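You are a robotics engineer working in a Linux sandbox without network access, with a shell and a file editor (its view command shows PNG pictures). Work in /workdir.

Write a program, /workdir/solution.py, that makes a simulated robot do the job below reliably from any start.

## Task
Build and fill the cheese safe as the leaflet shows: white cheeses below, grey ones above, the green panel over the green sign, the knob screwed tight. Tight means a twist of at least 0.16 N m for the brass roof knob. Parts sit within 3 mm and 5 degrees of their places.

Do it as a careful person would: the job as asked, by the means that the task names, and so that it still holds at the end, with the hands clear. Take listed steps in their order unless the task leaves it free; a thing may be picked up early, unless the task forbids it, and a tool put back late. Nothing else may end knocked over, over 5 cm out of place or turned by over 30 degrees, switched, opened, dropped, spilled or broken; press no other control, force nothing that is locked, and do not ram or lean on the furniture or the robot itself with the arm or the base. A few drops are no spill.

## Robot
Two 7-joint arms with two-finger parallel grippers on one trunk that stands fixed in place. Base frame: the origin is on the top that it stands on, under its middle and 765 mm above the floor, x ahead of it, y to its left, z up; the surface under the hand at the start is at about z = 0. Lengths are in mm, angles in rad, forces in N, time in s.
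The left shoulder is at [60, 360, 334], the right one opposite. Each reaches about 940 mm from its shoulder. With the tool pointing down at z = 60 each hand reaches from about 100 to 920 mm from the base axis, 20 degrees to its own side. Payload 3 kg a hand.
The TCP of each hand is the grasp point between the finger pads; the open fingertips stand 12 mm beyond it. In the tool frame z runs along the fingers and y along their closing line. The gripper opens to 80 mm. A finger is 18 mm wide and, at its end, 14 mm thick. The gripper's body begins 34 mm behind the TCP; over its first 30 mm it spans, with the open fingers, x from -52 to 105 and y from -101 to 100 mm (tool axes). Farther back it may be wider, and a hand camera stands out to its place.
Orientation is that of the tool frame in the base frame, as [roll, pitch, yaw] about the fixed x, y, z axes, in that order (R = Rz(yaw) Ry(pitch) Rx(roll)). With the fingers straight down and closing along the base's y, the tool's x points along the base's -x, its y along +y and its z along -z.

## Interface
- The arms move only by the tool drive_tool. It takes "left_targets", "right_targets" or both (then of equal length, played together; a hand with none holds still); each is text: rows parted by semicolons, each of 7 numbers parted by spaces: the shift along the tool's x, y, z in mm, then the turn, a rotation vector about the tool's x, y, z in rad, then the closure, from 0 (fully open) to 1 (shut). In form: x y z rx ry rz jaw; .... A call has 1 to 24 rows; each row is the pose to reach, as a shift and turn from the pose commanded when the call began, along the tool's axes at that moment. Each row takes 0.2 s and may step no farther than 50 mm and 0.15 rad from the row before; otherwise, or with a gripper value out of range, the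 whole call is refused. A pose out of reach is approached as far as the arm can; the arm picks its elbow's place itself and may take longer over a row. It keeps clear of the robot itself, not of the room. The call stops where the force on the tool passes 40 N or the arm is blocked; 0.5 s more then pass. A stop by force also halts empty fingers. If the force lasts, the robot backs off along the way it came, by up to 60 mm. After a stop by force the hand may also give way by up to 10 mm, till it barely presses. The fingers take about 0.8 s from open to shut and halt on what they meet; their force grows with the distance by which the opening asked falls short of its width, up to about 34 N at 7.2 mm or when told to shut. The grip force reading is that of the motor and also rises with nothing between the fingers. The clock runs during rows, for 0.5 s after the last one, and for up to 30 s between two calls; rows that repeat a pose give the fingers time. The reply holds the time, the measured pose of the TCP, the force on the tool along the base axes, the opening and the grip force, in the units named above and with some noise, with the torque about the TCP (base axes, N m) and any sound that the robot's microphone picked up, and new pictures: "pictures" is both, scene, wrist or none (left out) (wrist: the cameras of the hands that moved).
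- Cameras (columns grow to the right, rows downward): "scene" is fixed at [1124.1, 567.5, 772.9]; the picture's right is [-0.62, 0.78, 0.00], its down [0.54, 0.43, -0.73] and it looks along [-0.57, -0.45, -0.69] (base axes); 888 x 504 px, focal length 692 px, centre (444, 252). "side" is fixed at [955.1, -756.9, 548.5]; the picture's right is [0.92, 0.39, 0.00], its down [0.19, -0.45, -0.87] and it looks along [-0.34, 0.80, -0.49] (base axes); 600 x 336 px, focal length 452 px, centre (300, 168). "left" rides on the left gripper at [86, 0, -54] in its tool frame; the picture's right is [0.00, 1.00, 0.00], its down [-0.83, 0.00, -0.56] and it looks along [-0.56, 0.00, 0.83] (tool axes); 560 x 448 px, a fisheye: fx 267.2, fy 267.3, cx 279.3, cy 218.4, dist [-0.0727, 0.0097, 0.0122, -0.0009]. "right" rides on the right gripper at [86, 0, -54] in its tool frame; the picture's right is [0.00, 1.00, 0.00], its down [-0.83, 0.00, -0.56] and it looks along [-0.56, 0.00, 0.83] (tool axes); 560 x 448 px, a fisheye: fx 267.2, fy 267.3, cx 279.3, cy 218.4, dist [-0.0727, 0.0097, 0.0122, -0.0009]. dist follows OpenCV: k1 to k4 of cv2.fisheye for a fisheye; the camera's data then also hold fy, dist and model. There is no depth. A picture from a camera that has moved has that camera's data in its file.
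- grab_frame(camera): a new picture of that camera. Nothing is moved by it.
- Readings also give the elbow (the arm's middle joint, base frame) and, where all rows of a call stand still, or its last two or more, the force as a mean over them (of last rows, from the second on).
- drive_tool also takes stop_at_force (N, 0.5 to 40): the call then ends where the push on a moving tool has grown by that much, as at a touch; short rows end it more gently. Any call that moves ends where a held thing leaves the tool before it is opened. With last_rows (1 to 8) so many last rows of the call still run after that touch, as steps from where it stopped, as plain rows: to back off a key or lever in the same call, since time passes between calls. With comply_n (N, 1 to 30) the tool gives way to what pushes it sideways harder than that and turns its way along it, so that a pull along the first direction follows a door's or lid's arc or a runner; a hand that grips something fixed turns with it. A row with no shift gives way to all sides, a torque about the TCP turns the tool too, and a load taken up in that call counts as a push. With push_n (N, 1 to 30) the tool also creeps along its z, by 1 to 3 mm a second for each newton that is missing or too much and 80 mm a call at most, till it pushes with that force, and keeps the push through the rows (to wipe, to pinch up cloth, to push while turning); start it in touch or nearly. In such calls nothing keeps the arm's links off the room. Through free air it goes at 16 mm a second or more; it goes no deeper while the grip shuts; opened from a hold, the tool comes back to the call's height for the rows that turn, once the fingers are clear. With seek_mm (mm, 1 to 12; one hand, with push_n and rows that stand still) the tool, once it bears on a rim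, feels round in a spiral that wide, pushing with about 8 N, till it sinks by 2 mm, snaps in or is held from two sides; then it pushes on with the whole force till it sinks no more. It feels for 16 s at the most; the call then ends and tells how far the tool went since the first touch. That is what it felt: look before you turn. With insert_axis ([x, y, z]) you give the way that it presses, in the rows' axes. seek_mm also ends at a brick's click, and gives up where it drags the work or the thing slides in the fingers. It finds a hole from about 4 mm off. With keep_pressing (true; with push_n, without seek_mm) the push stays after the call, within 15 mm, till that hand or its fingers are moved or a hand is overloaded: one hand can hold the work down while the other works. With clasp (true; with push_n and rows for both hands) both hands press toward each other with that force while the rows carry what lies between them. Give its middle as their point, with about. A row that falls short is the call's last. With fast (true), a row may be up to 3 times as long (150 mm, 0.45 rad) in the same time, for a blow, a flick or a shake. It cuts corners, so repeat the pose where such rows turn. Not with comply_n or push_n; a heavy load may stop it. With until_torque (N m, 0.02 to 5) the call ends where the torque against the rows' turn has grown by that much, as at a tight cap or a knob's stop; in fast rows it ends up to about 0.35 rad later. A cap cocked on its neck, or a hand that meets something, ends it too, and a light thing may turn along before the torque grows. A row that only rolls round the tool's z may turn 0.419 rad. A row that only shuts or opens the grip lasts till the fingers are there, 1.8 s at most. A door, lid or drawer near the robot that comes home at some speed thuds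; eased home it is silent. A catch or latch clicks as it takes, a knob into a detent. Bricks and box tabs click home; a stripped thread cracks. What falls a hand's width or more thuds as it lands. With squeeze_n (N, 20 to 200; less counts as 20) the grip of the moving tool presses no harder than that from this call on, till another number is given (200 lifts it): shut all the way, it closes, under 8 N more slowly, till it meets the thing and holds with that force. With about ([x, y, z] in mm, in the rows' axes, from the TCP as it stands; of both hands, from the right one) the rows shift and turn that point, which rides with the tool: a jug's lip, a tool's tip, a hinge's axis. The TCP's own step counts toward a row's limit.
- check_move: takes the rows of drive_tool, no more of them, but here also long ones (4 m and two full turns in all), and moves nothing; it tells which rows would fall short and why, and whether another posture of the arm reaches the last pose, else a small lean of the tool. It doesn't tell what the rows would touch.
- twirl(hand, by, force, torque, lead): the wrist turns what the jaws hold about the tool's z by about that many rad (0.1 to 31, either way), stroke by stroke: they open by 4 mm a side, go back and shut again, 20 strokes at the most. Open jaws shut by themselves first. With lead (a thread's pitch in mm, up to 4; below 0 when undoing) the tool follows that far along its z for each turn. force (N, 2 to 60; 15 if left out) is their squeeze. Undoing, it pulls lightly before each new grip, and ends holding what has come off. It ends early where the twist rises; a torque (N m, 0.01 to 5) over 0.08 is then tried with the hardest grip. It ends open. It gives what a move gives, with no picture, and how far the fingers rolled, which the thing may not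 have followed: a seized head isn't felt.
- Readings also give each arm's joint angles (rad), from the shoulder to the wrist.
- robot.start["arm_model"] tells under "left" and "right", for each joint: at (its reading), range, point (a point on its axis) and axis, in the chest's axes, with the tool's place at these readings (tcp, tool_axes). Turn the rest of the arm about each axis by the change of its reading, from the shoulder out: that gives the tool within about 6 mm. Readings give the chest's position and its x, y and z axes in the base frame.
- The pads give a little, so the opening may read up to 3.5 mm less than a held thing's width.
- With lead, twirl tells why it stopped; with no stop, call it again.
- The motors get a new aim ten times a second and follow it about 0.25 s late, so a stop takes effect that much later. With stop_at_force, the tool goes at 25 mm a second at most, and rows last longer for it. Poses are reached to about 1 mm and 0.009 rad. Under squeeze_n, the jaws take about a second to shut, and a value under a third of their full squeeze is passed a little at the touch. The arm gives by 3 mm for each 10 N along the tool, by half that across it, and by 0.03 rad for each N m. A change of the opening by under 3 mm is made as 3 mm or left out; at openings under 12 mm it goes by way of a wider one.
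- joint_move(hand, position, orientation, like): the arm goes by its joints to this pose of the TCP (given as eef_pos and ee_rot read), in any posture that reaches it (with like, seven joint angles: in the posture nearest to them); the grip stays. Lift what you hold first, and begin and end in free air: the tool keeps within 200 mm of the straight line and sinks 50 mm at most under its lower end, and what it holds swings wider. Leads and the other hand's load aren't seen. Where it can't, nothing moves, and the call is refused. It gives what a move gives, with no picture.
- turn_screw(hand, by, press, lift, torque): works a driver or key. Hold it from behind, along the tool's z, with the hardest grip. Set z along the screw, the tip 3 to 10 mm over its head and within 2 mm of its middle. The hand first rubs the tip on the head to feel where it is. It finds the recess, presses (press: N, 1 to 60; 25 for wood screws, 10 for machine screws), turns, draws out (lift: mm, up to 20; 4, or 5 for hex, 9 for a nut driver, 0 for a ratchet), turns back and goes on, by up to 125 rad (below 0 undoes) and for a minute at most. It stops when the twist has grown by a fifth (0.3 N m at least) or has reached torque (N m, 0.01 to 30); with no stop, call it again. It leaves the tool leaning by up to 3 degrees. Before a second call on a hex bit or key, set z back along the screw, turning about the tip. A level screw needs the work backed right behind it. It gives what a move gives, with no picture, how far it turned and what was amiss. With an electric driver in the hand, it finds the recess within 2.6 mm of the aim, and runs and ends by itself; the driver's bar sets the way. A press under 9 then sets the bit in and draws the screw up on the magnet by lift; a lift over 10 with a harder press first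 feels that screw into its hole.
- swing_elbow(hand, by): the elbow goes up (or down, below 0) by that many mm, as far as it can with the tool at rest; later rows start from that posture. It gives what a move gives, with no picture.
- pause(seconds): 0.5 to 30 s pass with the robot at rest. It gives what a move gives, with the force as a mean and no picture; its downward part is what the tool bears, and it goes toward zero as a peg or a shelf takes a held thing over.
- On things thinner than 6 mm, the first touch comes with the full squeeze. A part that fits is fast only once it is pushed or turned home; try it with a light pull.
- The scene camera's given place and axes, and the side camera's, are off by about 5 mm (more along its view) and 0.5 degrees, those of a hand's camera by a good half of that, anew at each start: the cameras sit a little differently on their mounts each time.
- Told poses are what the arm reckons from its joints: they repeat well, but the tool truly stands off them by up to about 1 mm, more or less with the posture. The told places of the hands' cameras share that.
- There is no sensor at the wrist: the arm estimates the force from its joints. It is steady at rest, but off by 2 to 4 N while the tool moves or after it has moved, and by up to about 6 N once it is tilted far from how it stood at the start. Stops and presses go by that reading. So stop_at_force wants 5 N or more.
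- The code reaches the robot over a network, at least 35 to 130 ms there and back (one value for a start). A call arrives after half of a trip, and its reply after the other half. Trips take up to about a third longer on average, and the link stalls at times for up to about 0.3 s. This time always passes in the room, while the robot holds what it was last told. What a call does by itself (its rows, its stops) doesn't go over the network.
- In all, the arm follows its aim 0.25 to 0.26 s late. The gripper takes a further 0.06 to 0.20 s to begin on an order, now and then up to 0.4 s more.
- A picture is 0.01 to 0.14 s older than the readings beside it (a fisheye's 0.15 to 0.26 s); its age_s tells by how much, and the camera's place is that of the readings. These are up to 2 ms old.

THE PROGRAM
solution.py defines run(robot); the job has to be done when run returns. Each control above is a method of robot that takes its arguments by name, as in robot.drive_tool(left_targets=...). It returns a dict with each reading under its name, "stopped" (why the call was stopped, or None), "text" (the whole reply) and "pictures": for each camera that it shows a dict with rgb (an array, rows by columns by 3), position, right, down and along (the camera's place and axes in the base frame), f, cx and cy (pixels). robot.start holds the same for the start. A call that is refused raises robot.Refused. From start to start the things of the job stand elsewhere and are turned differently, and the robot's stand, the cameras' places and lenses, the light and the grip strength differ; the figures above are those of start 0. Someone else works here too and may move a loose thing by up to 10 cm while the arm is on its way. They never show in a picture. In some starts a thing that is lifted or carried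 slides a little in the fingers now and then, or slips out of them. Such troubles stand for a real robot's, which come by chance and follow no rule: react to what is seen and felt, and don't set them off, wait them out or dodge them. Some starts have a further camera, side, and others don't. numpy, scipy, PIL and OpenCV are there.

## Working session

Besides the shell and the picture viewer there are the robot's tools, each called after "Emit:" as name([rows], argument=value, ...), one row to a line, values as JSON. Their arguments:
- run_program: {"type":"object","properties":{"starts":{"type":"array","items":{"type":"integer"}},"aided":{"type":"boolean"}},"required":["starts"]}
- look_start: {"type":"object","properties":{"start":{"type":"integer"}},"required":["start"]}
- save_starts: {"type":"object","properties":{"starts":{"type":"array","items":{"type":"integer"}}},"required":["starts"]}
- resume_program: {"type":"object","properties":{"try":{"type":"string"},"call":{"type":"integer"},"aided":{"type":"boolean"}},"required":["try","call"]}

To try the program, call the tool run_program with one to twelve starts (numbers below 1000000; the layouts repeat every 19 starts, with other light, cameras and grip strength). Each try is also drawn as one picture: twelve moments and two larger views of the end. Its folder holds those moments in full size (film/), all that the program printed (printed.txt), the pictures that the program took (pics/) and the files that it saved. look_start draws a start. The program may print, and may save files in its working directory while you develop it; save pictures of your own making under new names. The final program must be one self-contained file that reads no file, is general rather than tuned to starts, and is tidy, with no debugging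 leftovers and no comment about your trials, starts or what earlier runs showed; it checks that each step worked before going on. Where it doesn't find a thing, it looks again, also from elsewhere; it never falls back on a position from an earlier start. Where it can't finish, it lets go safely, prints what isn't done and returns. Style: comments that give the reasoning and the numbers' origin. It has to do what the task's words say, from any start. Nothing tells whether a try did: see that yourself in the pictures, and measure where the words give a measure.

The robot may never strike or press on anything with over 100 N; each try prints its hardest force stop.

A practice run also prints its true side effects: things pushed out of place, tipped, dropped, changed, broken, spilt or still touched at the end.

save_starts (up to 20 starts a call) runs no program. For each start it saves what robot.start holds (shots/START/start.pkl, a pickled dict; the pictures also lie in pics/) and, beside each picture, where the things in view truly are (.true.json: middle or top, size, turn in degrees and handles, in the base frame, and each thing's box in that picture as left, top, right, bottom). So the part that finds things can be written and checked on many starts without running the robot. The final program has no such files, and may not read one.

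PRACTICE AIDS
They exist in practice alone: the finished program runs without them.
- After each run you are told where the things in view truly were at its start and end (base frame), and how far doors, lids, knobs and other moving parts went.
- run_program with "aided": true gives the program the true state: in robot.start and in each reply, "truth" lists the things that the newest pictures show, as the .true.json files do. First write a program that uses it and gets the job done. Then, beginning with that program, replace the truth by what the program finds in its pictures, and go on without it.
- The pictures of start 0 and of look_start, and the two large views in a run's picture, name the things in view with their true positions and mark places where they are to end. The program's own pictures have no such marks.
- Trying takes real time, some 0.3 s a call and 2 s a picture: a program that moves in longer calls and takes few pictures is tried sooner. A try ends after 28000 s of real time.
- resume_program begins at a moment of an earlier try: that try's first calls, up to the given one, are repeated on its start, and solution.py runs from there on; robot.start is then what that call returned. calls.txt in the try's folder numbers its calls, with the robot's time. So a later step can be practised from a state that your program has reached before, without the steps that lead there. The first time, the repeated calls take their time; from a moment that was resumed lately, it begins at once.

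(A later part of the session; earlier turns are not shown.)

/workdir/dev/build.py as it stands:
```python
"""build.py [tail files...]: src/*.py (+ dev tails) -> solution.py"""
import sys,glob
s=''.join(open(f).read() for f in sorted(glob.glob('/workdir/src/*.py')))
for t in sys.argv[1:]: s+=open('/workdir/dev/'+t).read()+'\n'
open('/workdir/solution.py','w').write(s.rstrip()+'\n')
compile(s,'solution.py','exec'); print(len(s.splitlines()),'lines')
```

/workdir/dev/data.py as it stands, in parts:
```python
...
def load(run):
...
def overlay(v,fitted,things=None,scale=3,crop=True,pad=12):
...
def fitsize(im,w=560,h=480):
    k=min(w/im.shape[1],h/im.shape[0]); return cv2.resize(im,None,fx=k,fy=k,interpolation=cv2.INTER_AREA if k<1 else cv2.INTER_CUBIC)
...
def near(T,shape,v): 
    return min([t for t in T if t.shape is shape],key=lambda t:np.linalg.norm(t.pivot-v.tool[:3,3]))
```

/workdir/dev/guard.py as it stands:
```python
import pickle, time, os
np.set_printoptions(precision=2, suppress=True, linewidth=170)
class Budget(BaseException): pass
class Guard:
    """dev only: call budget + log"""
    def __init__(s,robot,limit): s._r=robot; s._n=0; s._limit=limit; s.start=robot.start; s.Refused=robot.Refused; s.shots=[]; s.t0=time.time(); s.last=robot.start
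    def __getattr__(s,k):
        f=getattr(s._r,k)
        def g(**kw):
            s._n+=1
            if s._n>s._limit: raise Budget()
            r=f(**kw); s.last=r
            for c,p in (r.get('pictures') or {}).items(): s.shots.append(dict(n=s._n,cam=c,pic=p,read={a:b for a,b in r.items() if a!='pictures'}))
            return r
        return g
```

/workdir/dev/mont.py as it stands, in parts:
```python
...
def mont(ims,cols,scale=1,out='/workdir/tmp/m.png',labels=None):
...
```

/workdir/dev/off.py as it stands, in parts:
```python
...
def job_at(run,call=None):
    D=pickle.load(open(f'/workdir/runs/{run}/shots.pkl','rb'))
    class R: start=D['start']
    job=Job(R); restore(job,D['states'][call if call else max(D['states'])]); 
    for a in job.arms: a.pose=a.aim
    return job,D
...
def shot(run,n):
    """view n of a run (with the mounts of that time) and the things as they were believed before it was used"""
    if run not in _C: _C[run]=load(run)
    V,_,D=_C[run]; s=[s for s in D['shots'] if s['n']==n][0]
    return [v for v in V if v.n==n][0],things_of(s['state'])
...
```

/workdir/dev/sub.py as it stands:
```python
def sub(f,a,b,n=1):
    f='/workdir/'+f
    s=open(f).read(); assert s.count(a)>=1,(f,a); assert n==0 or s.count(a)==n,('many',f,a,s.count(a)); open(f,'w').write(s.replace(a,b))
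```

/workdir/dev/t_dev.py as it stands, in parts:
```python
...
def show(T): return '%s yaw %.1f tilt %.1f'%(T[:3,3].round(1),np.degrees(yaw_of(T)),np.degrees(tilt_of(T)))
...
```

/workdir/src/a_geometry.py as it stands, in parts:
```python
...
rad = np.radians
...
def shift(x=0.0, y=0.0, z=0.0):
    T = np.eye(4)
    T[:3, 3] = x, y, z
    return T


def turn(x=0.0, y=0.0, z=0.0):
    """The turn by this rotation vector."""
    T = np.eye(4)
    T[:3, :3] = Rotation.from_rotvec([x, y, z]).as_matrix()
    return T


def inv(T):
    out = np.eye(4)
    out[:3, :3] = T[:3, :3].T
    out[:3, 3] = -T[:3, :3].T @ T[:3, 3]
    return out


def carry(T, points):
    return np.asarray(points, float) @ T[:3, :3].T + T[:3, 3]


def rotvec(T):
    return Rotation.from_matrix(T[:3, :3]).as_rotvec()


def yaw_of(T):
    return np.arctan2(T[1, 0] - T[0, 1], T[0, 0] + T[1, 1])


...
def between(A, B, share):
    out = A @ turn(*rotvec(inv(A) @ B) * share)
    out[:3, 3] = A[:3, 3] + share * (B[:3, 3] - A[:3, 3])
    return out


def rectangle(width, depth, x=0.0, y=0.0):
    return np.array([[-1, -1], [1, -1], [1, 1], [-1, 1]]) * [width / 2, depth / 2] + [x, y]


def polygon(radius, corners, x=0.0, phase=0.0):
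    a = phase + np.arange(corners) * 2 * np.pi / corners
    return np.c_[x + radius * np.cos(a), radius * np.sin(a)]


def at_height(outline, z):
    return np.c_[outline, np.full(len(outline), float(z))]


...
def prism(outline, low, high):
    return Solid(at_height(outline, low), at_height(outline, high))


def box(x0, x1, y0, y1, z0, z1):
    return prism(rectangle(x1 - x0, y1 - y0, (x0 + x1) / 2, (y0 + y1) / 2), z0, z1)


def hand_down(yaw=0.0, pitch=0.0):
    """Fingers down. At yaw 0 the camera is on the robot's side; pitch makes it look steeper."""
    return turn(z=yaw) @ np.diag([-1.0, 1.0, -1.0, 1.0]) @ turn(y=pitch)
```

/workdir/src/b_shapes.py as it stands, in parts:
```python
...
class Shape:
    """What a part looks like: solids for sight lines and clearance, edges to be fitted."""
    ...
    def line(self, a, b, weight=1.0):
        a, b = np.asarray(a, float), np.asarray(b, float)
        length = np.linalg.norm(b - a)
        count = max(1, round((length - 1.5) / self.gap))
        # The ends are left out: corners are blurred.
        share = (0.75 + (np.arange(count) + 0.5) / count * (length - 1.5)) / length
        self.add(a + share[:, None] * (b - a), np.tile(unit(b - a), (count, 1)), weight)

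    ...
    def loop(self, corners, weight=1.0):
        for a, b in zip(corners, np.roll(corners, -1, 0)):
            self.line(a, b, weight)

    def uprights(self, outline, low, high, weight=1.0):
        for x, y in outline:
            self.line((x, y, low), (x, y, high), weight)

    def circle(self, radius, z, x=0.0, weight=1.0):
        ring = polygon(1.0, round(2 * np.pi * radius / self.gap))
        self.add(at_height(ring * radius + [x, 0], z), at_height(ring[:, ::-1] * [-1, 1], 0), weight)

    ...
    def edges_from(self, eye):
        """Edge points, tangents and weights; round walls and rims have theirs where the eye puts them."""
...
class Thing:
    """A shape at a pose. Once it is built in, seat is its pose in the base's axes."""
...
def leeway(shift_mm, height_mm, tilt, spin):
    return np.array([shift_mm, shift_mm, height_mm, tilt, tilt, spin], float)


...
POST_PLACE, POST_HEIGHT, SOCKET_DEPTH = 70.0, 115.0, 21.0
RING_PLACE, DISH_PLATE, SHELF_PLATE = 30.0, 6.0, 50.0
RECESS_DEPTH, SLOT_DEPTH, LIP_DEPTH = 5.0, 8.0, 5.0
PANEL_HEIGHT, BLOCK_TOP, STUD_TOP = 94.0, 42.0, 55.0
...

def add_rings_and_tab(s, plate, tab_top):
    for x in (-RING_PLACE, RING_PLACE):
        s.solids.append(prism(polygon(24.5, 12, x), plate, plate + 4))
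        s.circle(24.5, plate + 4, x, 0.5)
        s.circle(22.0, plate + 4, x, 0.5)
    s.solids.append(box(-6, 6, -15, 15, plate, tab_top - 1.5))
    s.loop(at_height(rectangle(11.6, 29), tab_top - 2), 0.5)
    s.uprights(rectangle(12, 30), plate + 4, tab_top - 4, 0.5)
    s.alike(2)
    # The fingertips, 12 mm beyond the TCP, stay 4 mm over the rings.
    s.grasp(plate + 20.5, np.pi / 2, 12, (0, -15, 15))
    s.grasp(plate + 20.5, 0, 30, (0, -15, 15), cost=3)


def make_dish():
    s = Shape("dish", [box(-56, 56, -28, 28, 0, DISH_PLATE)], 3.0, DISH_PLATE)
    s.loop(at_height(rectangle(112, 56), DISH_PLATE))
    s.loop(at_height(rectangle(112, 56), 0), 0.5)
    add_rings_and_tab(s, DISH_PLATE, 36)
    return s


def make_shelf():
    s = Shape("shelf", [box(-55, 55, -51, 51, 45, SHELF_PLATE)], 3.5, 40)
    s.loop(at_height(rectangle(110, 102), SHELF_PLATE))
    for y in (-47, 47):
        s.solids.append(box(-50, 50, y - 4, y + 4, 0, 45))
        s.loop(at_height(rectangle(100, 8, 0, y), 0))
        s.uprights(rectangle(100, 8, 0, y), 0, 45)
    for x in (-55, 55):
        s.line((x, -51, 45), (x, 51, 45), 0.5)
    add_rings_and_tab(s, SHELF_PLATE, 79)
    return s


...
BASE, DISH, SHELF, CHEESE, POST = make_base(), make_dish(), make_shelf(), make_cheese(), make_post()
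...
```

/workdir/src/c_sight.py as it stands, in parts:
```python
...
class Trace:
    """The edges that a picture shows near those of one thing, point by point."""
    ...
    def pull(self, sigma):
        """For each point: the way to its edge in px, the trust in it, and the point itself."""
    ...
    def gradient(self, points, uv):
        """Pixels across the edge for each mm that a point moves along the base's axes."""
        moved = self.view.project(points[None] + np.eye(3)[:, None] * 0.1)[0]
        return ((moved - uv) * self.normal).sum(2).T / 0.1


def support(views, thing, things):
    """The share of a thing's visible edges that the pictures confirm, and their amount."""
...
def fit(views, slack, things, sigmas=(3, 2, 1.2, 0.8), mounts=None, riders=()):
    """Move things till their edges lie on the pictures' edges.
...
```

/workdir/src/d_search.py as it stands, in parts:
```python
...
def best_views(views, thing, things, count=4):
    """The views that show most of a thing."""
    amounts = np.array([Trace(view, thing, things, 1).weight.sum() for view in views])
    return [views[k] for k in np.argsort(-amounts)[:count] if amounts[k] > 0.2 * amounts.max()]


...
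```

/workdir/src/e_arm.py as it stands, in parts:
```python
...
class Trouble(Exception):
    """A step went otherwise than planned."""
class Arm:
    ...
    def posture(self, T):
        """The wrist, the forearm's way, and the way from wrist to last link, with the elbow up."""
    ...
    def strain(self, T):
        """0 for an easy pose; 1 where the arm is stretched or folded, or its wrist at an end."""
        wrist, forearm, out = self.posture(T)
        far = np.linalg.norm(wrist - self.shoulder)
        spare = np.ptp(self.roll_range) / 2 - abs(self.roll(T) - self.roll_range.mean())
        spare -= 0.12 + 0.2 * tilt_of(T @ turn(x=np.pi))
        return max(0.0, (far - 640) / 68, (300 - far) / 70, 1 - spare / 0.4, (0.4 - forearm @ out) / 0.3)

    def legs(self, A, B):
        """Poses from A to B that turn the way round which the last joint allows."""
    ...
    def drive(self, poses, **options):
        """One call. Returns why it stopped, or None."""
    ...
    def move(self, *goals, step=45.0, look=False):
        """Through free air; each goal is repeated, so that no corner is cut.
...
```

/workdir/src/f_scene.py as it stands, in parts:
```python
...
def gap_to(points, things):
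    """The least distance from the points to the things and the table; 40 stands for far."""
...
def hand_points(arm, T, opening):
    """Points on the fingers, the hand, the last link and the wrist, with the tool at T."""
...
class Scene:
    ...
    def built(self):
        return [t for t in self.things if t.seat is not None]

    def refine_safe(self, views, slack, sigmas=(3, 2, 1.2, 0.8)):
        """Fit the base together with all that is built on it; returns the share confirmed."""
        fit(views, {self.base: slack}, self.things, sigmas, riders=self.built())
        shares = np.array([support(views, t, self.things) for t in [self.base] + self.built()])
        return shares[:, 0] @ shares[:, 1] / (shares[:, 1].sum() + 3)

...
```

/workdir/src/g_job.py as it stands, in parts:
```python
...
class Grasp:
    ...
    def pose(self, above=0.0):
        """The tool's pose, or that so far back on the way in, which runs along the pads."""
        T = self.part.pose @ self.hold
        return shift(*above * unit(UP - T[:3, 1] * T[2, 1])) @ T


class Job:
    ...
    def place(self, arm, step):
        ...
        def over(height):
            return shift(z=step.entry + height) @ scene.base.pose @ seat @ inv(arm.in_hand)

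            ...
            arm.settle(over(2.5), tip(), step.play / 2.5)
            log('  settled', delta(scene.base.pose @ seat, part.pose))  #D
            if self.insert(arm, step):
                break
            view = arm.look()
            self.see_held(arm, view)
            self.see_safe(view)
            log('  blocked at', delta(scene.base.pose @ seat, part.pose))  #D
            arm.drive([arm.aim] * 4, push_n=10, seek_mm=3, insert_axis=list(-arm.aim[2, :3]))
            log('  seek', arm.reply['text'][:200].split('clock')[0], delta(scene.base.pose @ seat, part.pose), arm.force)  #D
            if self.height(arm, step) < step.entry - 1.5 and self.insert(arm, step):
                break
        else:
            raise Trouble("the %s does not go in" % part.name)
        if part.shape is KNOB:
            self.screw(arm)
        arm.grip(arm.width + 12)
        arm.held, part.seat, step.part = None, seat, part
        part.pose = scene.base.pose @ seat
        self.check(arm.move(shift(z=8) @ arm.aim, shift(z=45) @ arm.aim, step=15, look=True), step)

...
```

View /workdir/tmp/m.png

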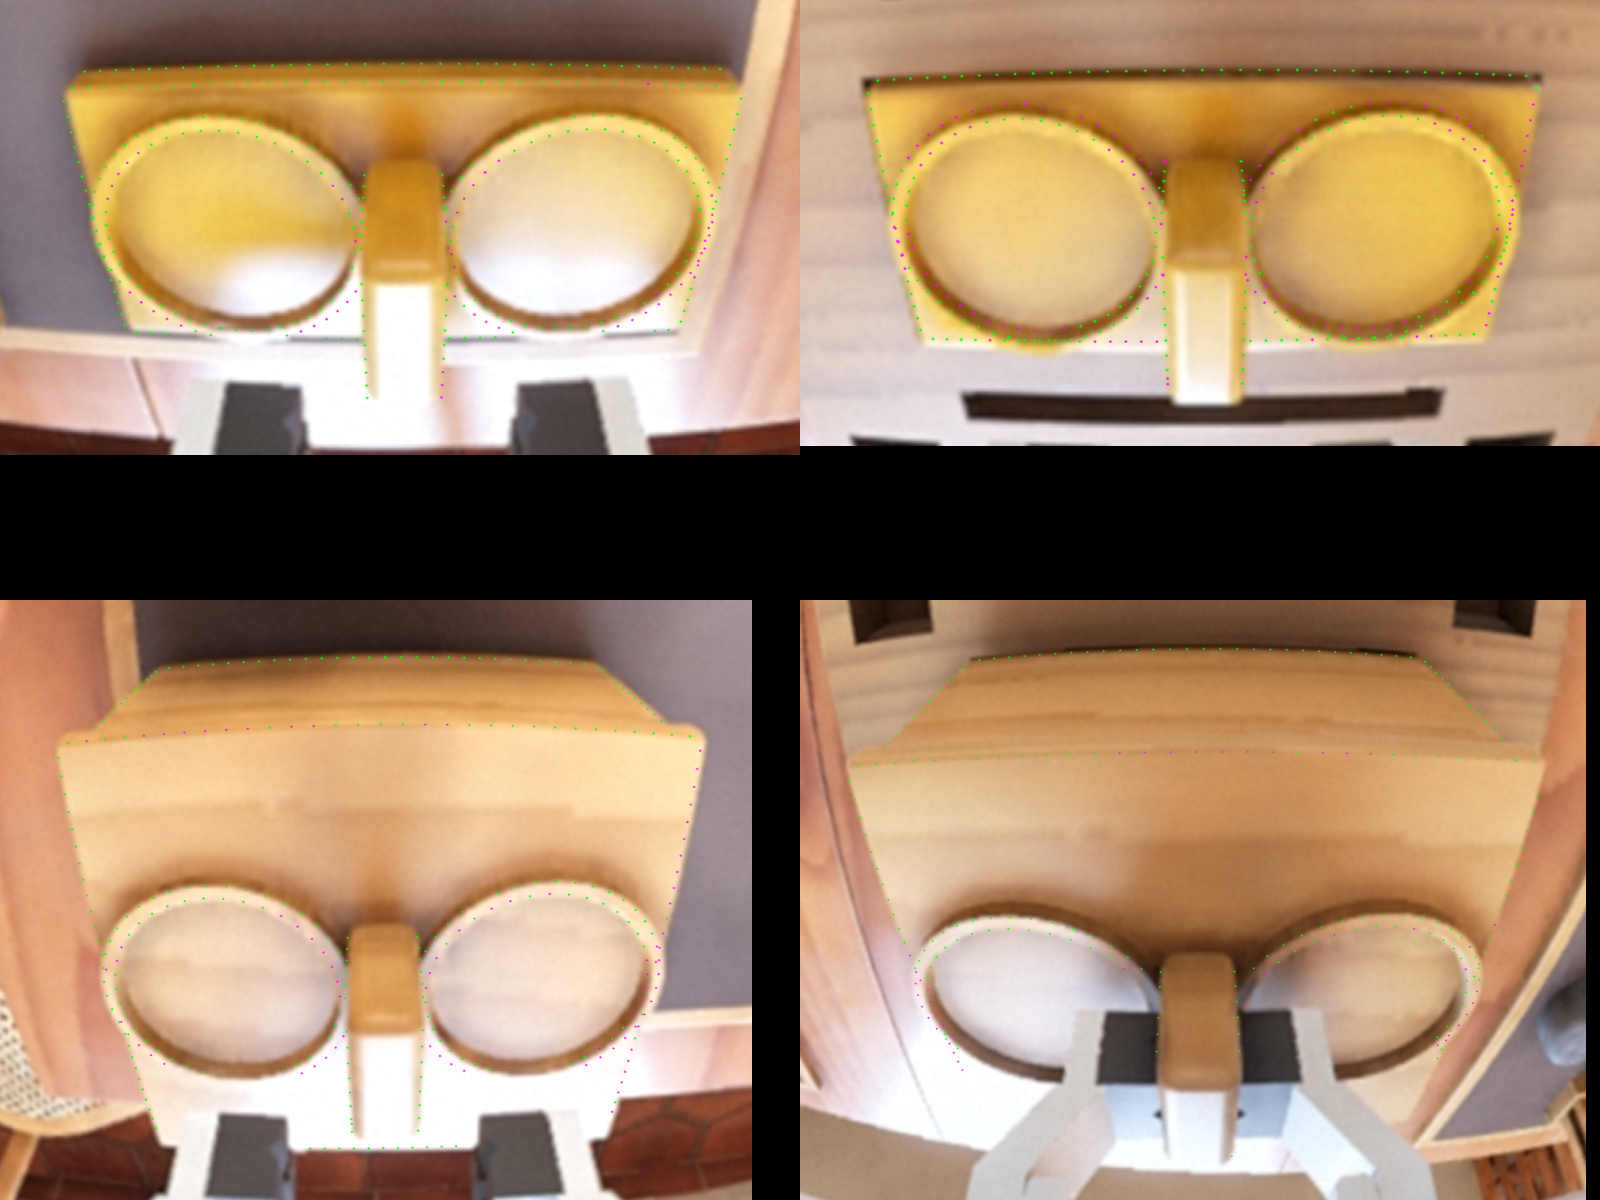

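```bash
cd /workdir && cat >> dev/off.py <<'E'
def measure(groups,build,par,freepar,sig=(2.5,1.5,1,.8,.8),parsd=3):
    """groups: list of (views, pose, leeway, other things). Joint fit of dims and poses."""
    par=dict(par); th=[Thing(build(par),g[1].copy()) for g in groups]; m=len(freepar)
    n=m+6*len(th); stiff=1/np.concatenate([np.full(m,parsd*1.)]+[g[2] for g in groups])**2; moved=np.zeros(n)
    for sigma in sig:
      for it in range(3):
        sh=build(par); N=np.diag(stiff); b=-stiff*moved; alt=[]
        for k in freepar:
            for e in (1e-3,-1e-3):
                s2=build({**par,k:par[k]+e})
                if len(s2.points)==len(sh.points): break
            alt.append((s2,e))
        for gi,(t,g) in enumerate(zip(th,groups)):
            t.shape=sh
            for v in g[0]:
                tr=Trace(v,t,[t]+list(g[3]),np.ceil(2.5*sigma+2))
                if not len(tr.local): continue
                way,tot,P,uv=tr.pull(sigma); G=tr.gradient(P,uv)
                eye=carry(inv(t.pose),v.eye); allp=sh.edges_from(eye)[0]
                idx=np.argmin(np.linalg.norm(tr.local[:,None]-allp[None],axis=2),1); J=np.zeros((len(way),n))
                for k,(s2,e) in enumerate(alt):
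                    a2=s2.edges_from(eye)[0]
                    if len(a2)==len(allp): J[:,k]=(((a2-allp)[idx]/e)@t.pose[:3,:3].T*G).sum(1)
                o=m+6*gi; R=t.pose[:3,:3]; J[:,o:o+6]=np.c_[G@R,np.cross(P-t.pose[:3,3],G)@R]
                w=tr.weight*tot/(tot+.15)/max(sigma,1)**2
                N+=J.T@(J*w[:,None]); b+=J.T@(way*w)
        s=np.linalg.solve(N,b); moved+=s
        for k,nm in enumerate(freepar): par[nm]+=s[k]
        for gi,t in enumerate(th): q=s[m+6*gi:m+6*gi+6]; t.pose=t.pose@shift(*q[:3])@turn(*q[3:])
    sd=np.sqrt(np.diag(np.linalg.inv(N)))[:m]
    print({k:'%.2f+-%.2f'%(par[k],e) for k,e in zip(freepar,sd)})
    for t,g in zip(th,groups): t.shape=build(par); print('   ',show(t.pose),'%.2f'%support(g[0],t,[t]+list(g[3]))[0])
    return par,th
def flat(T,z): return shift(T[0,3],T[1,3],z)@turn(z=yaw_of(T))
E
cat > tmp/t.py <<'E'
exec(open('/workdir/dev/off.py').read())
def rings(s,p):
    for x in (-p['place'],p['place']):
        s.solids.append(prism(polygon(p['ro']-.3,16,x),p['plate'],p['ring']-.3))
        s.circle(p['ro'],p['ring'],x,.5); s.circle(p['ri'],p['ring'],x,.5)
    s.solids.append(box(-6,6,-15,15,p['plate'],p['tab']))
    s.loop(at_height(rectangle(p['tw'],p['tl']),p['tab']),.5); s.uprights(rectangle(p['uw'],p['ul']),p['plate']+4,p['tab']-3,.5)
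def dish(p):
    s=Shape('dish',[box(-p['w']/2,p['w']/2,-p['d']/2,p['d']/2,0,p['plate'])],3,6)
    s.loop(at_height(rectangle(p['w'],p['d']),p['plate'])); s.loop(at_height(rectangle(p['w0'],p['d0']),0),.5); rings(s,p); return s
def shelf(p):
    s=Shape('shelf',[box(-p['w']/2,p['w']/2,-p['d']/2,p['d']/2,p['under'],p['plate'])],3.5,40)
    s.loop(at_height(rectangle(p['w'],p['d']),p['plate']))
    for y in(-1,1):
        r=rectangle(p['lw'],8,0,y*(p['lo']-4)); s.solids.append(prism(r,0,p['under'])); s.loop(at_height(r,0)); s.uprights(r,0,p['under'])
        s.line((y*p['w']/2,-p['d']/2,p['under']),(y*p['w']/2,p['d']/2,p['under']),.5)
    rings(s,p); return s
F=leeway(3,.02,1e-4,.05)
r='009_start21'; a,T=shot(r,32); b,T=shot(r,34); c,T2=shot(r,52); d=near(T,DISH,b); d2=near(T2,DISH,c); base=[t for t in T2 if t.shape is BASE]
G=[([a,b],flat(d.pose,8),F,[]),([c,shot('013_start21',59)[0]],flat(d2.pose,23),F,base)]
for run in ('008_start22','008_start25','008_start27'):
    V,truth,D=load(run); t=[t for t in truth if 'dish' in t['name']][0]; P=shift(*t['centre'][:2],8)@turn(z=rad(t['yaw']))
    G.append((best_views(V,Thing(DISH,P),[],3),P,F,[]))
p=dict(w=112,d=56,w0=112,d0=56,plate=8,ring=12,ro=24.5,ri=22,place=30,tab=35,tw=11.6,tl=29,uw=12,ul=30)
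p,th=measure(G,dish,p,list(p)); ims=[fitsize(overlay(v,[t],g[3],scale=4,pad=20),800,500) for v,t,g in((b,th[0],G[0]),(c,th[1],G[1]))]
r='013_start21'; a,T=shot(r,78); b,T=shot(r,79); c,T2=shot(r,84); d=near(T,SHELF,b); d2=near(T2,SHELF,c)
G=[([a,b],flat(d.pose,8),F,[]),([c],d2.pose,leeway(2,.02,.02,.03),[])]
for run in ('008_start22','008_start25','008_start27','007_start19'):
    V,truth,D=load(run); t=[t for t in truth if 'shelf' in t['name']][0]; P=shift(*t['centre'][:2],8)@turn(z=rad(t['yaw']))
    G.append((best_views(V,Thing(SHELF,P),[],3),P,F,[]))
p=dict(w=110,d=102,under=45,lw=100,lo=51,plate=50,ring=54,ro=24.5,ri=22,place=30,tab=77,tw=11.6,tl=29,uw=12,ul=30)
p,th=measure(G,shelf,p,list(p)); ims+=[fitsize(overlay(v,[t],g[3],scale=4,pad=20),800,600) for v,t,g in((b,th[0],G[0]),(c,th[1],G[1]))]
mont(ims,2)
E
python tmp/t.py
```

```text
{'w': '111.03+-0.15', 'd': '56.03+-0.09', 'w0': '112.00+-3.00', 'd0': '54.71+-0.30', 'plate': '8.55+-0.12', 'ring': '11.02+-0.12', 'ro': '23.38+-0.05', 'ri': '23.38+-0.05', 'place': '30.04+-0.06', 'tab': '35.80+-0.28', 'tw': '11.43+-0.18', 'tl': '29.55+-0.36', 'uw': '11.68+-0.29', 'ul': '28.85+-0.96'}
    [ 673.5 -197.4    8. ] yaw 89.0 tilt 0.0 0.67
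    [517.1  66.5  23. ] yaw 95.5 tilt 0.0 0.59
    [ 626.9 -199.5    8. ] yaw 88.8 tilt 0.0 0.70
    [ 642.  -251.1    8. ] yaw -1.2 tilt 0.0 0.68
    [ 647.6 -192.9    8. ] yaw -12.5 tilt 0.0 0.74
{'w': '110.19+-0.12', 'd': '102.94+-0.11', 'under': '47.35+-0.47', 'lw': '99.81+-0.25', 'lo': '51.47+-0.09', 'plate': '51.00+-0.12', 'ring': '52.44+-0.12', 'ro': '23.49+-0.06', 'ri': '23.47+-0.06', 'place': '30.29+-0.07', 'tab': '79.45+-0.20', 'tw': '11.27+-0.18', 'tl': '27.86+-0.40', 'uw': '11.97+-0.24', 'ul': '27.81+-0.84'}
    [ 654.  -336.9    8. ] yaw 88.8 tilt 0.0 0.67
    [517.5  66.6  31.2] yaw 95.3 tilt 0.1 0.61
    [ 606.5 -339.     8. ] yaw 88.7 tilt 0.0 0.67
    [ 600.6 -386.2    8. ] yaw 88.6 tilt 0.0 0.71
    [ 653.5 -338.4    8. ] yaw 88.7 tilt 0.0 0.72
    [ 586.1 -337.9    8. ] yaw 15.4 tilt 0.0 0.65
```

```bash
cd /workdir && sed -i 's/list(p)); ims/list(p),sig=(.7,.6,.6,.6)); ims/' tmp/t.py && python tmp/t.py
```

```text
{'w': '111.80+-0.15', 'd': '56.16+-0.09', 'w0': '112.00+-3.00', 'd0': '56.00+-3.00', 'plate': '7.01+-0.13', 'ring': '12.07+-0.14', 'ro': '24.64+-0.06', 'ri': '21.90+-0.05', 'place': '30.09+-0.06', 'tab': '34.53+-0.29', 'tw': '11.72+-0.20', 'tl': '29.83+-0.36', 'uw': '11.60+-0.30', 'ul': '28.88+-1.20'}
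    [ 674.6 -197.4    8. ] yaw 88.9 tilt 0.0 0.67
    [518.1  66.7  23. ] yaw 95.5 tilt 0.0 0.67
    [ 627.3 -199.2    8. ] yaw 89.0 tilt 0.0 0.68
    [ 642.9 -251.     8. ] yaw -1.4 tilt 0.0 0.71
    [ 647.8 -192.6    8. ] yaw -12.3 tilt 0.0 0.69
{'w': '110.24+-0.13', 'd': '102.95+-0.12', 'under': '47.30+-0.49', 'lw': '99.95+-0.25', 'lo': '51.71+-0.09', 'plate': '51.07+-0.13', 'ring': '54.18+-0.13', 'ro': '24.86+-0.07', 'ri': '22.02+-0.06', 'place': '30.35+-0.07', 'tab': '78.54+-0.25', 'tw': '11.36+-0.20', 'tl': '30.13+-0.48', 'uw': '11.92+-0.26', 'ul': '28.65+-0.96'}
    [ 654.4 -336.9    8. ] yaw 88.9 tilt 0.0 0.70
    [517.8  66.6  31.2] yaw 95.3 tilt 0.3 0.63
    [ 606.4 -339.1    8. ] yaw 88.8 tilt 0.0 0.69
    [ 600.8 -386.2    8. ] yaw 88.7 tilt 0.0 0.70
    [ 653.6 -338.4    8. ] yaw 88.8 tilt 0.0 0.72
    [ 586.1 -337.9    8. ] yaw 15.4 tilt 0.0 0.64
```

View /workdir/tmp/m.png

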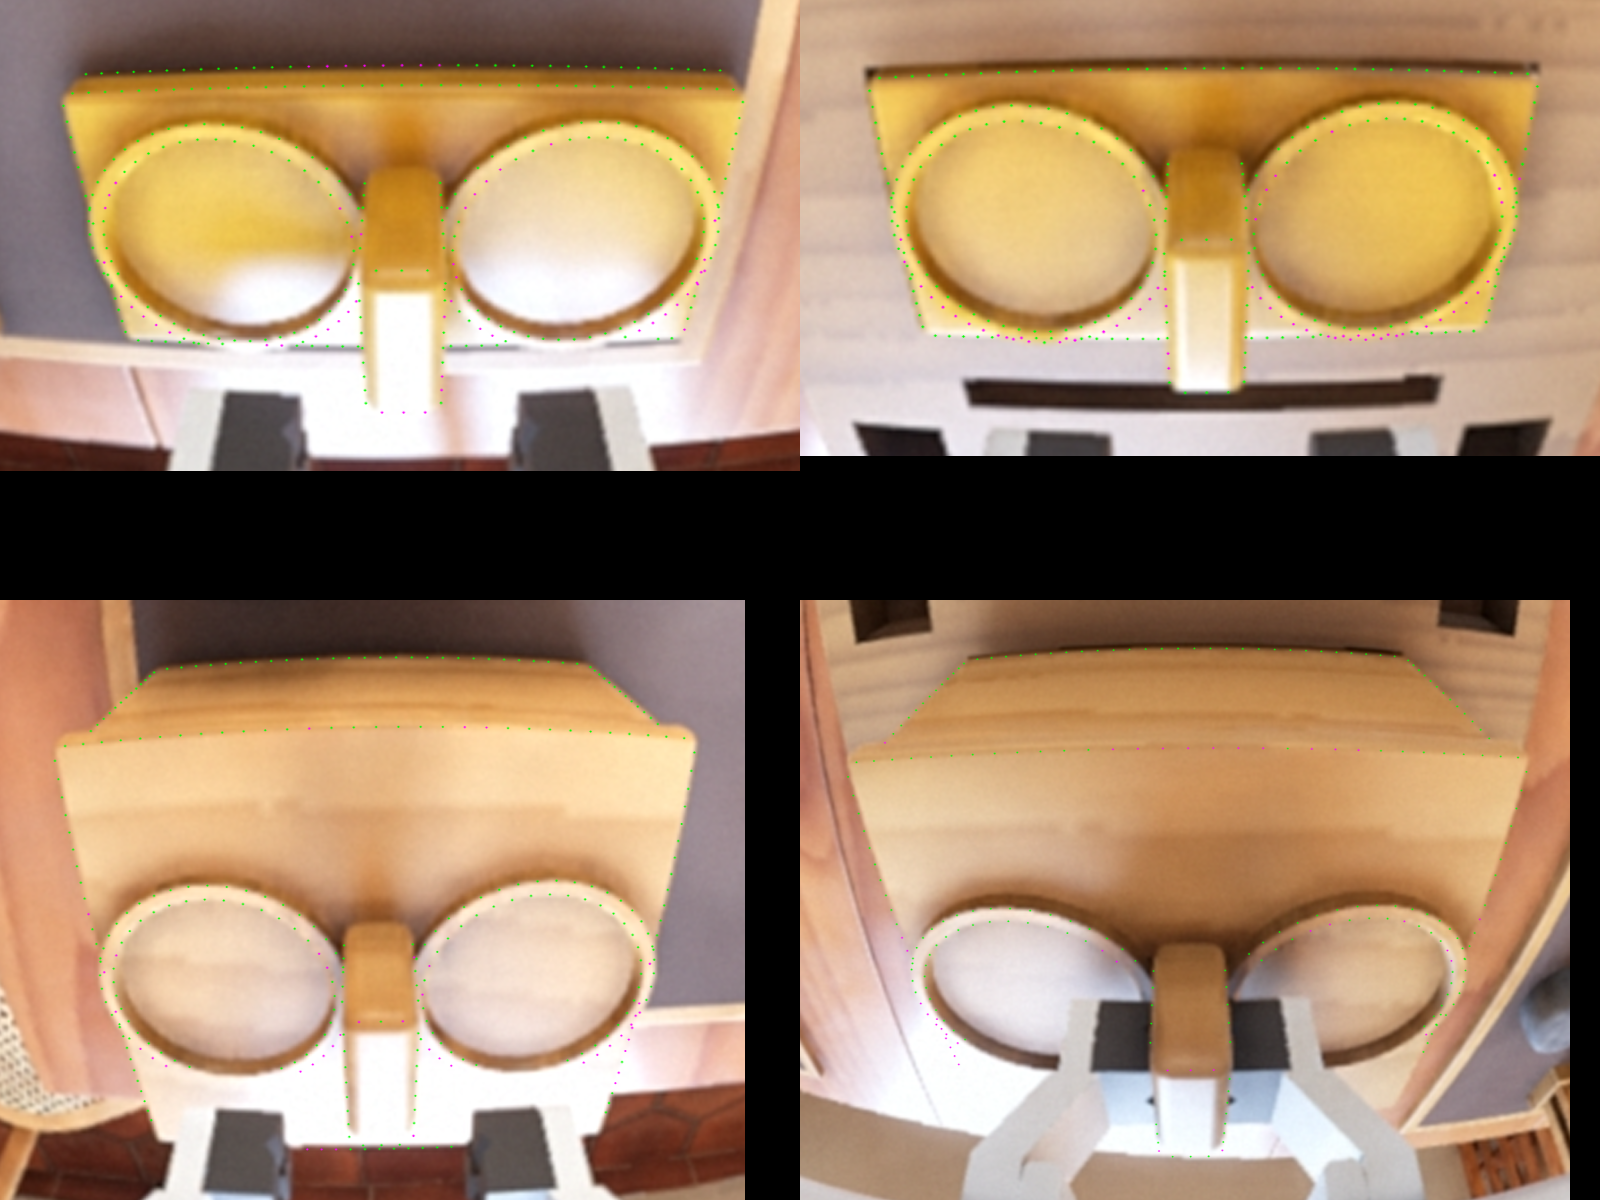

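```bash
cd /workdir && python - <<'E'
exec(open('dev/sub.py').read())
sub('src/b_shapes.py',"RING_PLACE, DISH_PLATE, SHELF_PLATE = 30.0, 6.0, 50.0","RING_PLACE, DISH_PLATE, SHELF_PLATE = 30.0, 8.0, 51.0")
sub('src/b_shapes.py',"RECESS_DEPTH, SLOT_DEPTH, LIP_DEPTH = 5.0, 8.0, 5.0","RECESS_DEPTH, SLOT_DEPTH, LIP_DEPTH = 5.0, 5.0, 5.0")
sub('src/b_shapes.py',"def add_rings_and_tab(s, plate, tab_top):\n","def add_rings_and_tab(s, plate):\n    tab_top = plate + 28\n")
sub('src/b_shapes.py',"add_rings_and_tab(s, DISH_PLATE, 36)","add_rings_and_tab(s, DISH_PLATE)")
sub('src/b_shapes.py',"add_rings_and_tab(s, SHELF_PLATE, 79)","add_rings_and_tab(s, SHELF_PLATE)")
sub('src/b_shapes.py',"s.circle(24.5, plate + 4, x, 0.5)\n        s.circle(22.0, plate + 4, x, 0.5)","s.circle(24.7, plate + 3.8, x, 0.3)\n        s.circle(22.0, plate + 3.8, x, 0.3)")
sub('src/b_shapes.py',"s.loop(at_height(rectangle(11.6, 29), tab_top - 2), 0.5)","s.loop(at_height(rectangle(11.6, 29.6), tab_top - 0.8), 0.5)")
sub('src/b_shapes.py',"s.uprights(rectangle(12, 30), plate + 4, tab_top - 4, 0.5)","s.uprights(rectangle(11.8, 28.8), plate + 4, tab_top - 3, 0.5)")
sub('src/b_shapes.py',"box(-55, 55, -51, 51, 45, SHELF_PLATE)","box(-55, 55, -51, 51, 46, SHELF_PLATE)")
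sub('src/b_shapes.py',"""box(-50, 50, y - 4, y + 4, 0, 45))
        s.loop(at_height(rectangle(100, 8, 0, y), 0))
        s.uprights(rectangle(100, 8, 0, y), 0, 45)""","""box(-50, 50, y - 4, y + 4, 0, 46))
        s.loop(at_height(rectangle(100, 8, 0, y), 0), 1.5)
        s.uprights(rectangle(100, 8, 0, y), 0, 46, 1.5)""")
sub('src/b_shapes.py',"s.line((x, -51, 45), (x, 51, 45), 0.5)","s.line((x, -51, 46), (x, 51, 46), 0.5)")
sub('src/f_scene.py',"""        fit(views, {self.base: slack}, self.things, sigmas, riders=self.built())
""","""        self.put_base(shift(*self.base.pose[:2, 3]) @ turn(z=yaw_of(self.base.pose)))
        fit(views, {self.base: slack}, self.things, sigmas, riders=self.built())
""")
sub('src/f_scene.py',"""    def refine_safe(self""","""    def put_base(self, pose):
        self.base.pose = pose
        for part in self.built():
            part.pose = pose @ part.seat

    def refine_safe(self""")
s=open('src/g_job.py').read()
a=s.index("            arm.drive([arm.aim] * 4, push_n=10"); b=s.index("        else:\n            raise Trouble(\"the %s does not go in")
s=s[:a]+"            arm.move(over(2.5), step=5)\n"+s[b:]
open('src/g_job.py','w').write(s)
E
python dev/build.py guard.py t_dev.py
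```

```text
1455 lines
```

Emit:
resume_program(try="009_start21", call=52)

```text
start 21: the program ran to its end; ended at 236 s after 50 calls; force stops 0; side effects: none; picture: runs/014_start21/film.png
truly, at the start (base frame, mm): cheese safe base middle [517.0, 66.0, 14.0], turned 95.0 degrees; goat cheese dish middle [674.0, -198.0, 26.0], turned 89.0 degrees; cheese safe shelf middle [653.0, -337.0, 48.0], turned 89.0 degrees; white goat cheese middle [684.0, 245.0, 19.0], turned 89.0 degrees; white goat cheese middle [524.0, 248.0, 19.0], turned 89.0 degrees; ash goat cheese middle [604.0, 246.0, 19.0], turned 89.0 degrees; ash goat cheese middle [354.0, 313.0, 11.0], turned -162.0 degrees; grooved corner post middle [685.0, 304.0, 66.0], turned 89.0 degrees; grooved corner post middle [605.0, 306.0, 66.0], turned 89.0 degrees; grooved corner post middle [525.0, 308.0, 66.0], turned 89.0 degrees; grooved corner post middle [445.0, 310.0, 66.0], turned 89.0 degrees; plain gauze panel middle [447.0, 413.0, 55.0], turned 89.0 degrees; plain gauze panel middle [527.0, 412.0, 55.0], turned 89.0 degrees; plain gauze panel middle [687.0, 408.0, 55.0], turned 89.0 degrees; green gauze panel middle [607.0, 410.0, 55.0], turned 89.0 degrees; cheese safe roof middle [436.0, -278.0, 36.0], turned 84.0 degrees
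truly, at the end (base frame, mm): cheese safe base middle [517.0, 66.0, 14.0], turned 95.0 degrees; goat cheese dish middle [518.0, 67.0, 41.0], turned 96.0 degrees; cheese safe shelf middle [517.0, 67.0, 63.0], turned 95.0 degrees; white goat cheese middle [520.0, 37.0, 42.0], turned 59.0 degrees; white goat cheese middle [514.0, 96.0, 42.0], turned -82.0 degrees; ash goat cheese middle [520.0, 37.0, 85.0], turned 77.0 degrees; ash goat cheese middle [354.0, 313.0, 11.0], turned -162.0 degrees; grooved corner post middle [685.0, 304.0, 66.0], turned 89.0 degrees; grooved corner post middle [605.0, 306.0, 66.0], turned 89.0 degrees; grooved corner post middle [525.0, 308.0, 66.0], turned 89.0 degrees; grooved corner post middle [445.0, 310.0, 66.0], turned 89.0 degrees; plain gauze panel middle [447.0, 413.0, 55.0], turned 89.0 degrees; plain gauze panel middle [527.0, 412.0, 55.0], turned 89.0 degrees; plain gauze panel middle [687.0, 408.0, 55.0], turned 89.0 degrees; green gauze panel middle [607.0, 410.0, 55.0], turned 89.0 degrees; cheese safe roof middle [436.0, -278.0, 36.0], turned 84.0 degrees
.82] [-0.83  0.66  0.  ]
  safe 0.80 [-0.47  0.3   0.06] [-0.06 -0.06  0.01] z 0.25 tilt 0.13
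  settled [-0.65  0.07  6.77] [ 0.05 -0.16  0.05]
    to 0.3: h 0.7 False [-1.5  0.   0.2] [-0.66 -0.48  0.67] [ 
  safe 0.75 [ 0.19 -0.13 -0.29] [ 0.07 -0.14  0.12] z -0.04 tilt 0.03
  check 0.90 [-0.74 -0.03 -0.38] [1.52 0.05 0.  ]
=== step 3 shelf call 77 t 173 real 61
plan shelf ('right', '[ 653.4 -337.2    8. ] yaw 88.7 tilt 0.0', 'hand', '[ 653.4 -337.2   79.5] yaw -1.3 tilt 0.0', 'roll 0.06', 'open', 28) cost 0.3
  look1 0.68 [0.47 0.14 0.  ] [0.   0.   0.13]
  look2 0.70 [-0.02  0.08  0.  ] [0.   0.   0.04] [ 653.8 -337.     8. ] yaw 88.9 tilt 0.0
  grip 11.9 [-1.8  2.2  3.7] off [-0.43 -0.08 -1.21] [-0.03  0.29  0.03] elbow [290.0, -334.9, 564.9] j7 -0.01
  held 0.65 [-0.33 -0.13 -0.01] [0.06 0.43 0.09] free [-0.35 -0.09 -0.32] [0.11 0.61 0.11]
  safe 0.70 [ 0.13 -0.48  0.12] [-0.01  0.06 -0.14] z 0.08 tilt 0.03
  held 0.66 [ 0.09  0.05 -0.01] [ 0.07 -0.09  0.01] free [ 0.08  0.09 -0.31] [0.1  0.07 0.03]
  safe 0.58 [-0.39  0.05  0.02] [-0.    0.01  0.11] z 0.10 tilt 0.04
  settled [-0.15 -0.06  7.49] [-0.15  0.45  0.13]
    to 2.0: h 2.0 False [-0.2  0.1 -1.3] [ 0.05 -0.06  1.99] [-
    to -4.0: h -0.0 True [0.1 0.4 0.1] [ 0.33  0.34 -0.01] [0
  safe 0.70 [ 0.16 -0.   -0.35] [-0.19  0.11 -0.04] z -0.24 tilt 0.26
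  check 0.66 [ 0.1   0.29 -0.14] [0.24 0.   0.02]
=== step 4 grey cheese call 90 t 203 real 94
plan grey cheese ('left', '[604.2 245.9   8. ] yaw 2.6 tilt 0.0', 'hand', '[604.2 245.9  30.5] yaw -72.4 tilt 45.0', 'roll 0.50', 'open', 56) cost 6.9
  look1 0.71 [-0.29 -0.06 -0.  ] [ 0. -0.  0.]
  look2 0.67 [ 0.06 -0.33 -0.  ] [-0. -0.  0.] [603.9 245.5   8. ] yaw 2.6 tilt 0.0
  grip 38.6 [ 2.3  1.7 -0.5] off [-0.44 -0.39  0.  ] [-0.02 -0.03 -0.13] elbow [366.0, 385.9, 444.0] j7 -0.24
  held 0.69 [-0.36  0.46 -0.01] [ 0.93  0.28 -0.  ] free [-0.05  0.65 -0.73] [ 2.71 -0.8  -0.03]
  safe 0.79 [0.02 0.05 0.54] [ 0.08 -0.2  -0.06] z 0.30 tilt 0.14
  settled [-0.21 -0.35  6.02] [ 0.24 -0.15  0.02]
    to 0.3: h 0.9 False [ 1.7  1.1 -3.2] [-0.01  0.15  0.92] [ 
  safe 0.77 [-0.2  -0.3  -0.09] [-0.   -0.03 -0.07] z 0.20 tilt 0.16
  check 0.77 [-0.36 -0.1  -0.77] [ 1.63  0.84 -0.  ]
=== step 5 grey cheese call 101 t 231 real 123
plan grey cheese ('right', '[354.  313.3   0. ] yaw -0.7 tilt 0.0', 'hand', '[354.  313.3  19.5] yaw 14.3 tilt 0.0', 'roll 0.91', 'open', 56) cost 7.4
TROUBLE Trouble('there is no free way for the right hand') call 102
real 130
.
```

```bash
cd /workdir && cat > tmp/t.py <<'E'
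exec(open('/workdir/dev/off.py').read())
job,D=job_at('014_start21',101)
part=[t for t in job.scene.things if t.name=='grey cheese' and t.seat is None][0]
things=[t for t in job.scene.things if t is not part]
for arm in job.arms:
  for pitch in (0,-15,-30,15,30,45):
    row=[]
    for yaw in range(-180,180,15):
        T=shift(*part.pose[:3,3])@shift(z=21)@hand_down(rad(yaw),rad(pitch))
        g=min(gap_to(hand_points(arm,shift(z=z)@T,56),things) for z in (0,15,35,60,90))
        if g>0: row.append('%d:g%.0f,s%.1f,f%.0f'%(yaw,g,arm.strain(T),np.linalg.norm(arm.posture(T)[0]-arm.shoulder)))
    print(arm.name,pitch,' '.join(row))
m=D['start']['arm_model']['left']
for k in m: print(k,np.round(m[k],2).tolist())
E
python tmp/t.py
```

```text
left 0 0:g1,s1.6,f235 15:g1,s1.6,f235
left -15 
left -30 -60:g1,s0.3,f276
left 15 
left 30 120:g1,s0.3,f276
left 45 120:g5,s0.5,f268
right 0 0:g1,s0.2,f655 15:g6,s0.2,f655
right -15 
right -30 
right 15 
right 30 
right 45 
at [-0.11, -0.21, 0.01, 2.36, 0.0, 0.99, -0.11]
range [[-2.86, 2.86], [-1.73, 1.73], [-2.86, 2.86], [0.1, 3.04], [-2.86, 2.86], [-0.58, 3.12], [-3.65, 2.08]]
point [[60.0, 360.0, 0.0], [60.0, 360.0, 0.0], [-6.3, 352.5, 308.9], [73.9, 361.1, 326.3], [438.1, 400.3, 184.7], [438.1, 400.3, 184.7], [525.5, 409.8, 77.6]]
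axis [[0.0, 0.0, -1.0], [-0.11, 0.99, 0.0], [0.21, 0.02, -0.98], [-0.11, 0.99, 0.0], [-0.83, -0.09, 0.55], [-0.11, 0.99, 0.0], [0.0, -0.0, 1.0]]Traceback (most recent call last):
  File "/workdir/tmp/t.py", line 14, in <module>
    for k in m: print(k,np.round(m[k],2).tolist())
                        ~~~~~~~~^^^^^^^^
    return _wrapfunc(a, 'round', decimals=decimals, out=out)
    return _wrapit(obj, method, *args, **kwds)
    result = getattr(arr, method)(*args, **kwds)
numpy._core._exceptions._UFuncOutputCastingError: Cannot cast ufunc 'multiply' output from dtype('float64') to dtype('bool') with casting rule 'same_kind'
```

```bash
cd /workdir && cat > dev/t_reach.py <<'E'
def log(*a): print(*a,flush=True)
def run(robot):
    G=Guard(robot,700); job=Job(G); rng=np.random.default_rng(1); out=[]
    job.right.move(shift(380,-600,330)@hand_down()); job.left.move(shift(430,420,300)@hand_down())
    arm=job.left; n=0
    for k in range(40000):
        p=np.array([rng.uniform(220,820),rng.uniform(-420,520),rng.choice([25,100,160])])
        T=shift(*p)@hand_down(rng.uniform(-np.pi,np.pi),rad(rng.choice([0,0,0,15,-15,30,-30,45])))
        s=arm.strain(T)
        if not 0.4<s<2.6: continue
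        wrist,forearm,o=arm.posture(T); far=np.linalg.norm(wrist-arm.shoulder)
        kind=0 if far>640 else 1 if (far<300 or forearm@o<.4) else 2
        if sum(x['kind']==kind for x in out)>=(110,190,110)[kind]: continue
        B=shift(z=max(0,(230 if far<600 else 170)-p[2]))@T
        poses=arm.legs(arm.aim,B)[1:]+[T]; back=inv(arm.aim)
        fine=[]
        for P,Q in zip([arm.aim]+poses,poses): fine+=[between(P,Q,.5),Q]
        rows=[np.r_[(back@P)[:3,3],rotvec(back@P),0] for P in fine]
        try: r=G.check_move(left_targets='; '.join(' '.join('%.4f'%v for v in row) for row in rows)); text=r['text']
        except G.Refused as e: text='REFUSED '+str(e)
        out.append(dict(T=T,kind=kind,text=text,n=len(rows)))
        if len(out)>=410: break
    pickle.dump(dict(out=out,start=robot.start),open('reach.pkl','wb'))
    for o in out[:4]: print(o['text'][:400])
E
python dev/build.py guard.py t_reach.py
```

```text
1436 lines
```

Emit:
run_program(starts=[21])

```text
start 21: the program ran to its end; ended at 63 s after 412 calls; force stops 0; side effects: none; picture: runs/015_start21/film.png
truly, at the start (base frame, mm): cheese safe base middle [517.0, 66.0, 14.0], turned 95.0 degrees; goat cheese dish middle [674.0, -198.0, 26.0], turned 89.0 degrees; cheese safe shelf middle [653.0, -337.0, 48.0], turned 89.0 degrees; white goat cheese middle [684.0, 245.0, 19.0], turned 89.0 degrees; white goat cheese middle [524.0, 248.0, 19.0], turned 89.0 degrees; ash goat cheese middle [604.0, 246.0, 19.0], turned 89.0 degrees; ash goat cheese middle [354.0, 313.0, 11.0], turned -162.0 degrees; grooved corner post middle [685.0, 304.0, 66.0], turned 89.0 degrees; grooved corner post middle [605.0, 306.0, 66.0], turned 89.0 degrees; grooved corner post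 middle [525.0, 308.0, 66.0], turned 89.0 degrees; grooved corner post middle [445.0, 310.0, 66.0], turned 89.0 degrees; plain gauze panel middle [447.0, 413.0, 55.0], turned 89.0 degrees; plain gauze panel middle [527.0, 412.0, 55.0], turned 89.0 degrees; plain gauze panel middle [687.0, 408.0, 55.0], turned 89.0 degrees; green gauze panel middle [607.0, 410.0, 55.0], turned 89.0 degrees; cheese safe roof middle [436.0, -278.0, 36.0], turned 84.0 degrees
truly, at the end (base frame, mm): cheese safe base middle [517.0, 66.0, 14.0], turned 95.0 degrees; goat cheese dish middle [674.0, -198.0, 26.0], turned 89.0 degrees; cheese safe shelf middle [653.0, -337.0, 48.0], turned 89.0 degrees; white goat cheese middle [684.0, 245.0, 19.0], turned 89.0 degrees; white goat cheese middle [524.0, 248.0, 19.0], turned 89.0 degrees; ash goat cheese middle [604.0, 246.0, 19.0], turned 89.0 degrees; ash goat cheese middle [354.0, 313.0, 11.0], turned -162.0 degrees; grooved corner post middle [685.0, 304.0, 66.0], turned 89.0 degrees; grooved corner post middle [605.0, 306.0, 66.0], turned 89.0 degrees; grooved corner post middle [525.0, 308.0, 66.0], turned 89.0 degrees; grooved corner post middle [445.0, 310.0, 66.0], turned 89.0 degrees; plain gauze panel middle [447.0, 413.0, 55.0], turned 89.0 degrees; plain gauze panel middle [527.0, 412.0, 55.0], turned 89.0 degrees; plain gauze panel middle [687.0, 408.0, 55.0], turned 89.0 degrees; green gauze panel middle [607.0, 410.0, 55.0], turned 89.0 degrees; cheese safe roof middle [436.0, -278.0, 36.0], turned 84.0 degrees
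every row is in reach
every row is in reach
left hand would fall short: row 4, 5, 6 (row 4: the arm is stretched; short by 69.0 mm and 0.105 rad; no clear posture reaches the last pose from here)
every row is in reach
```

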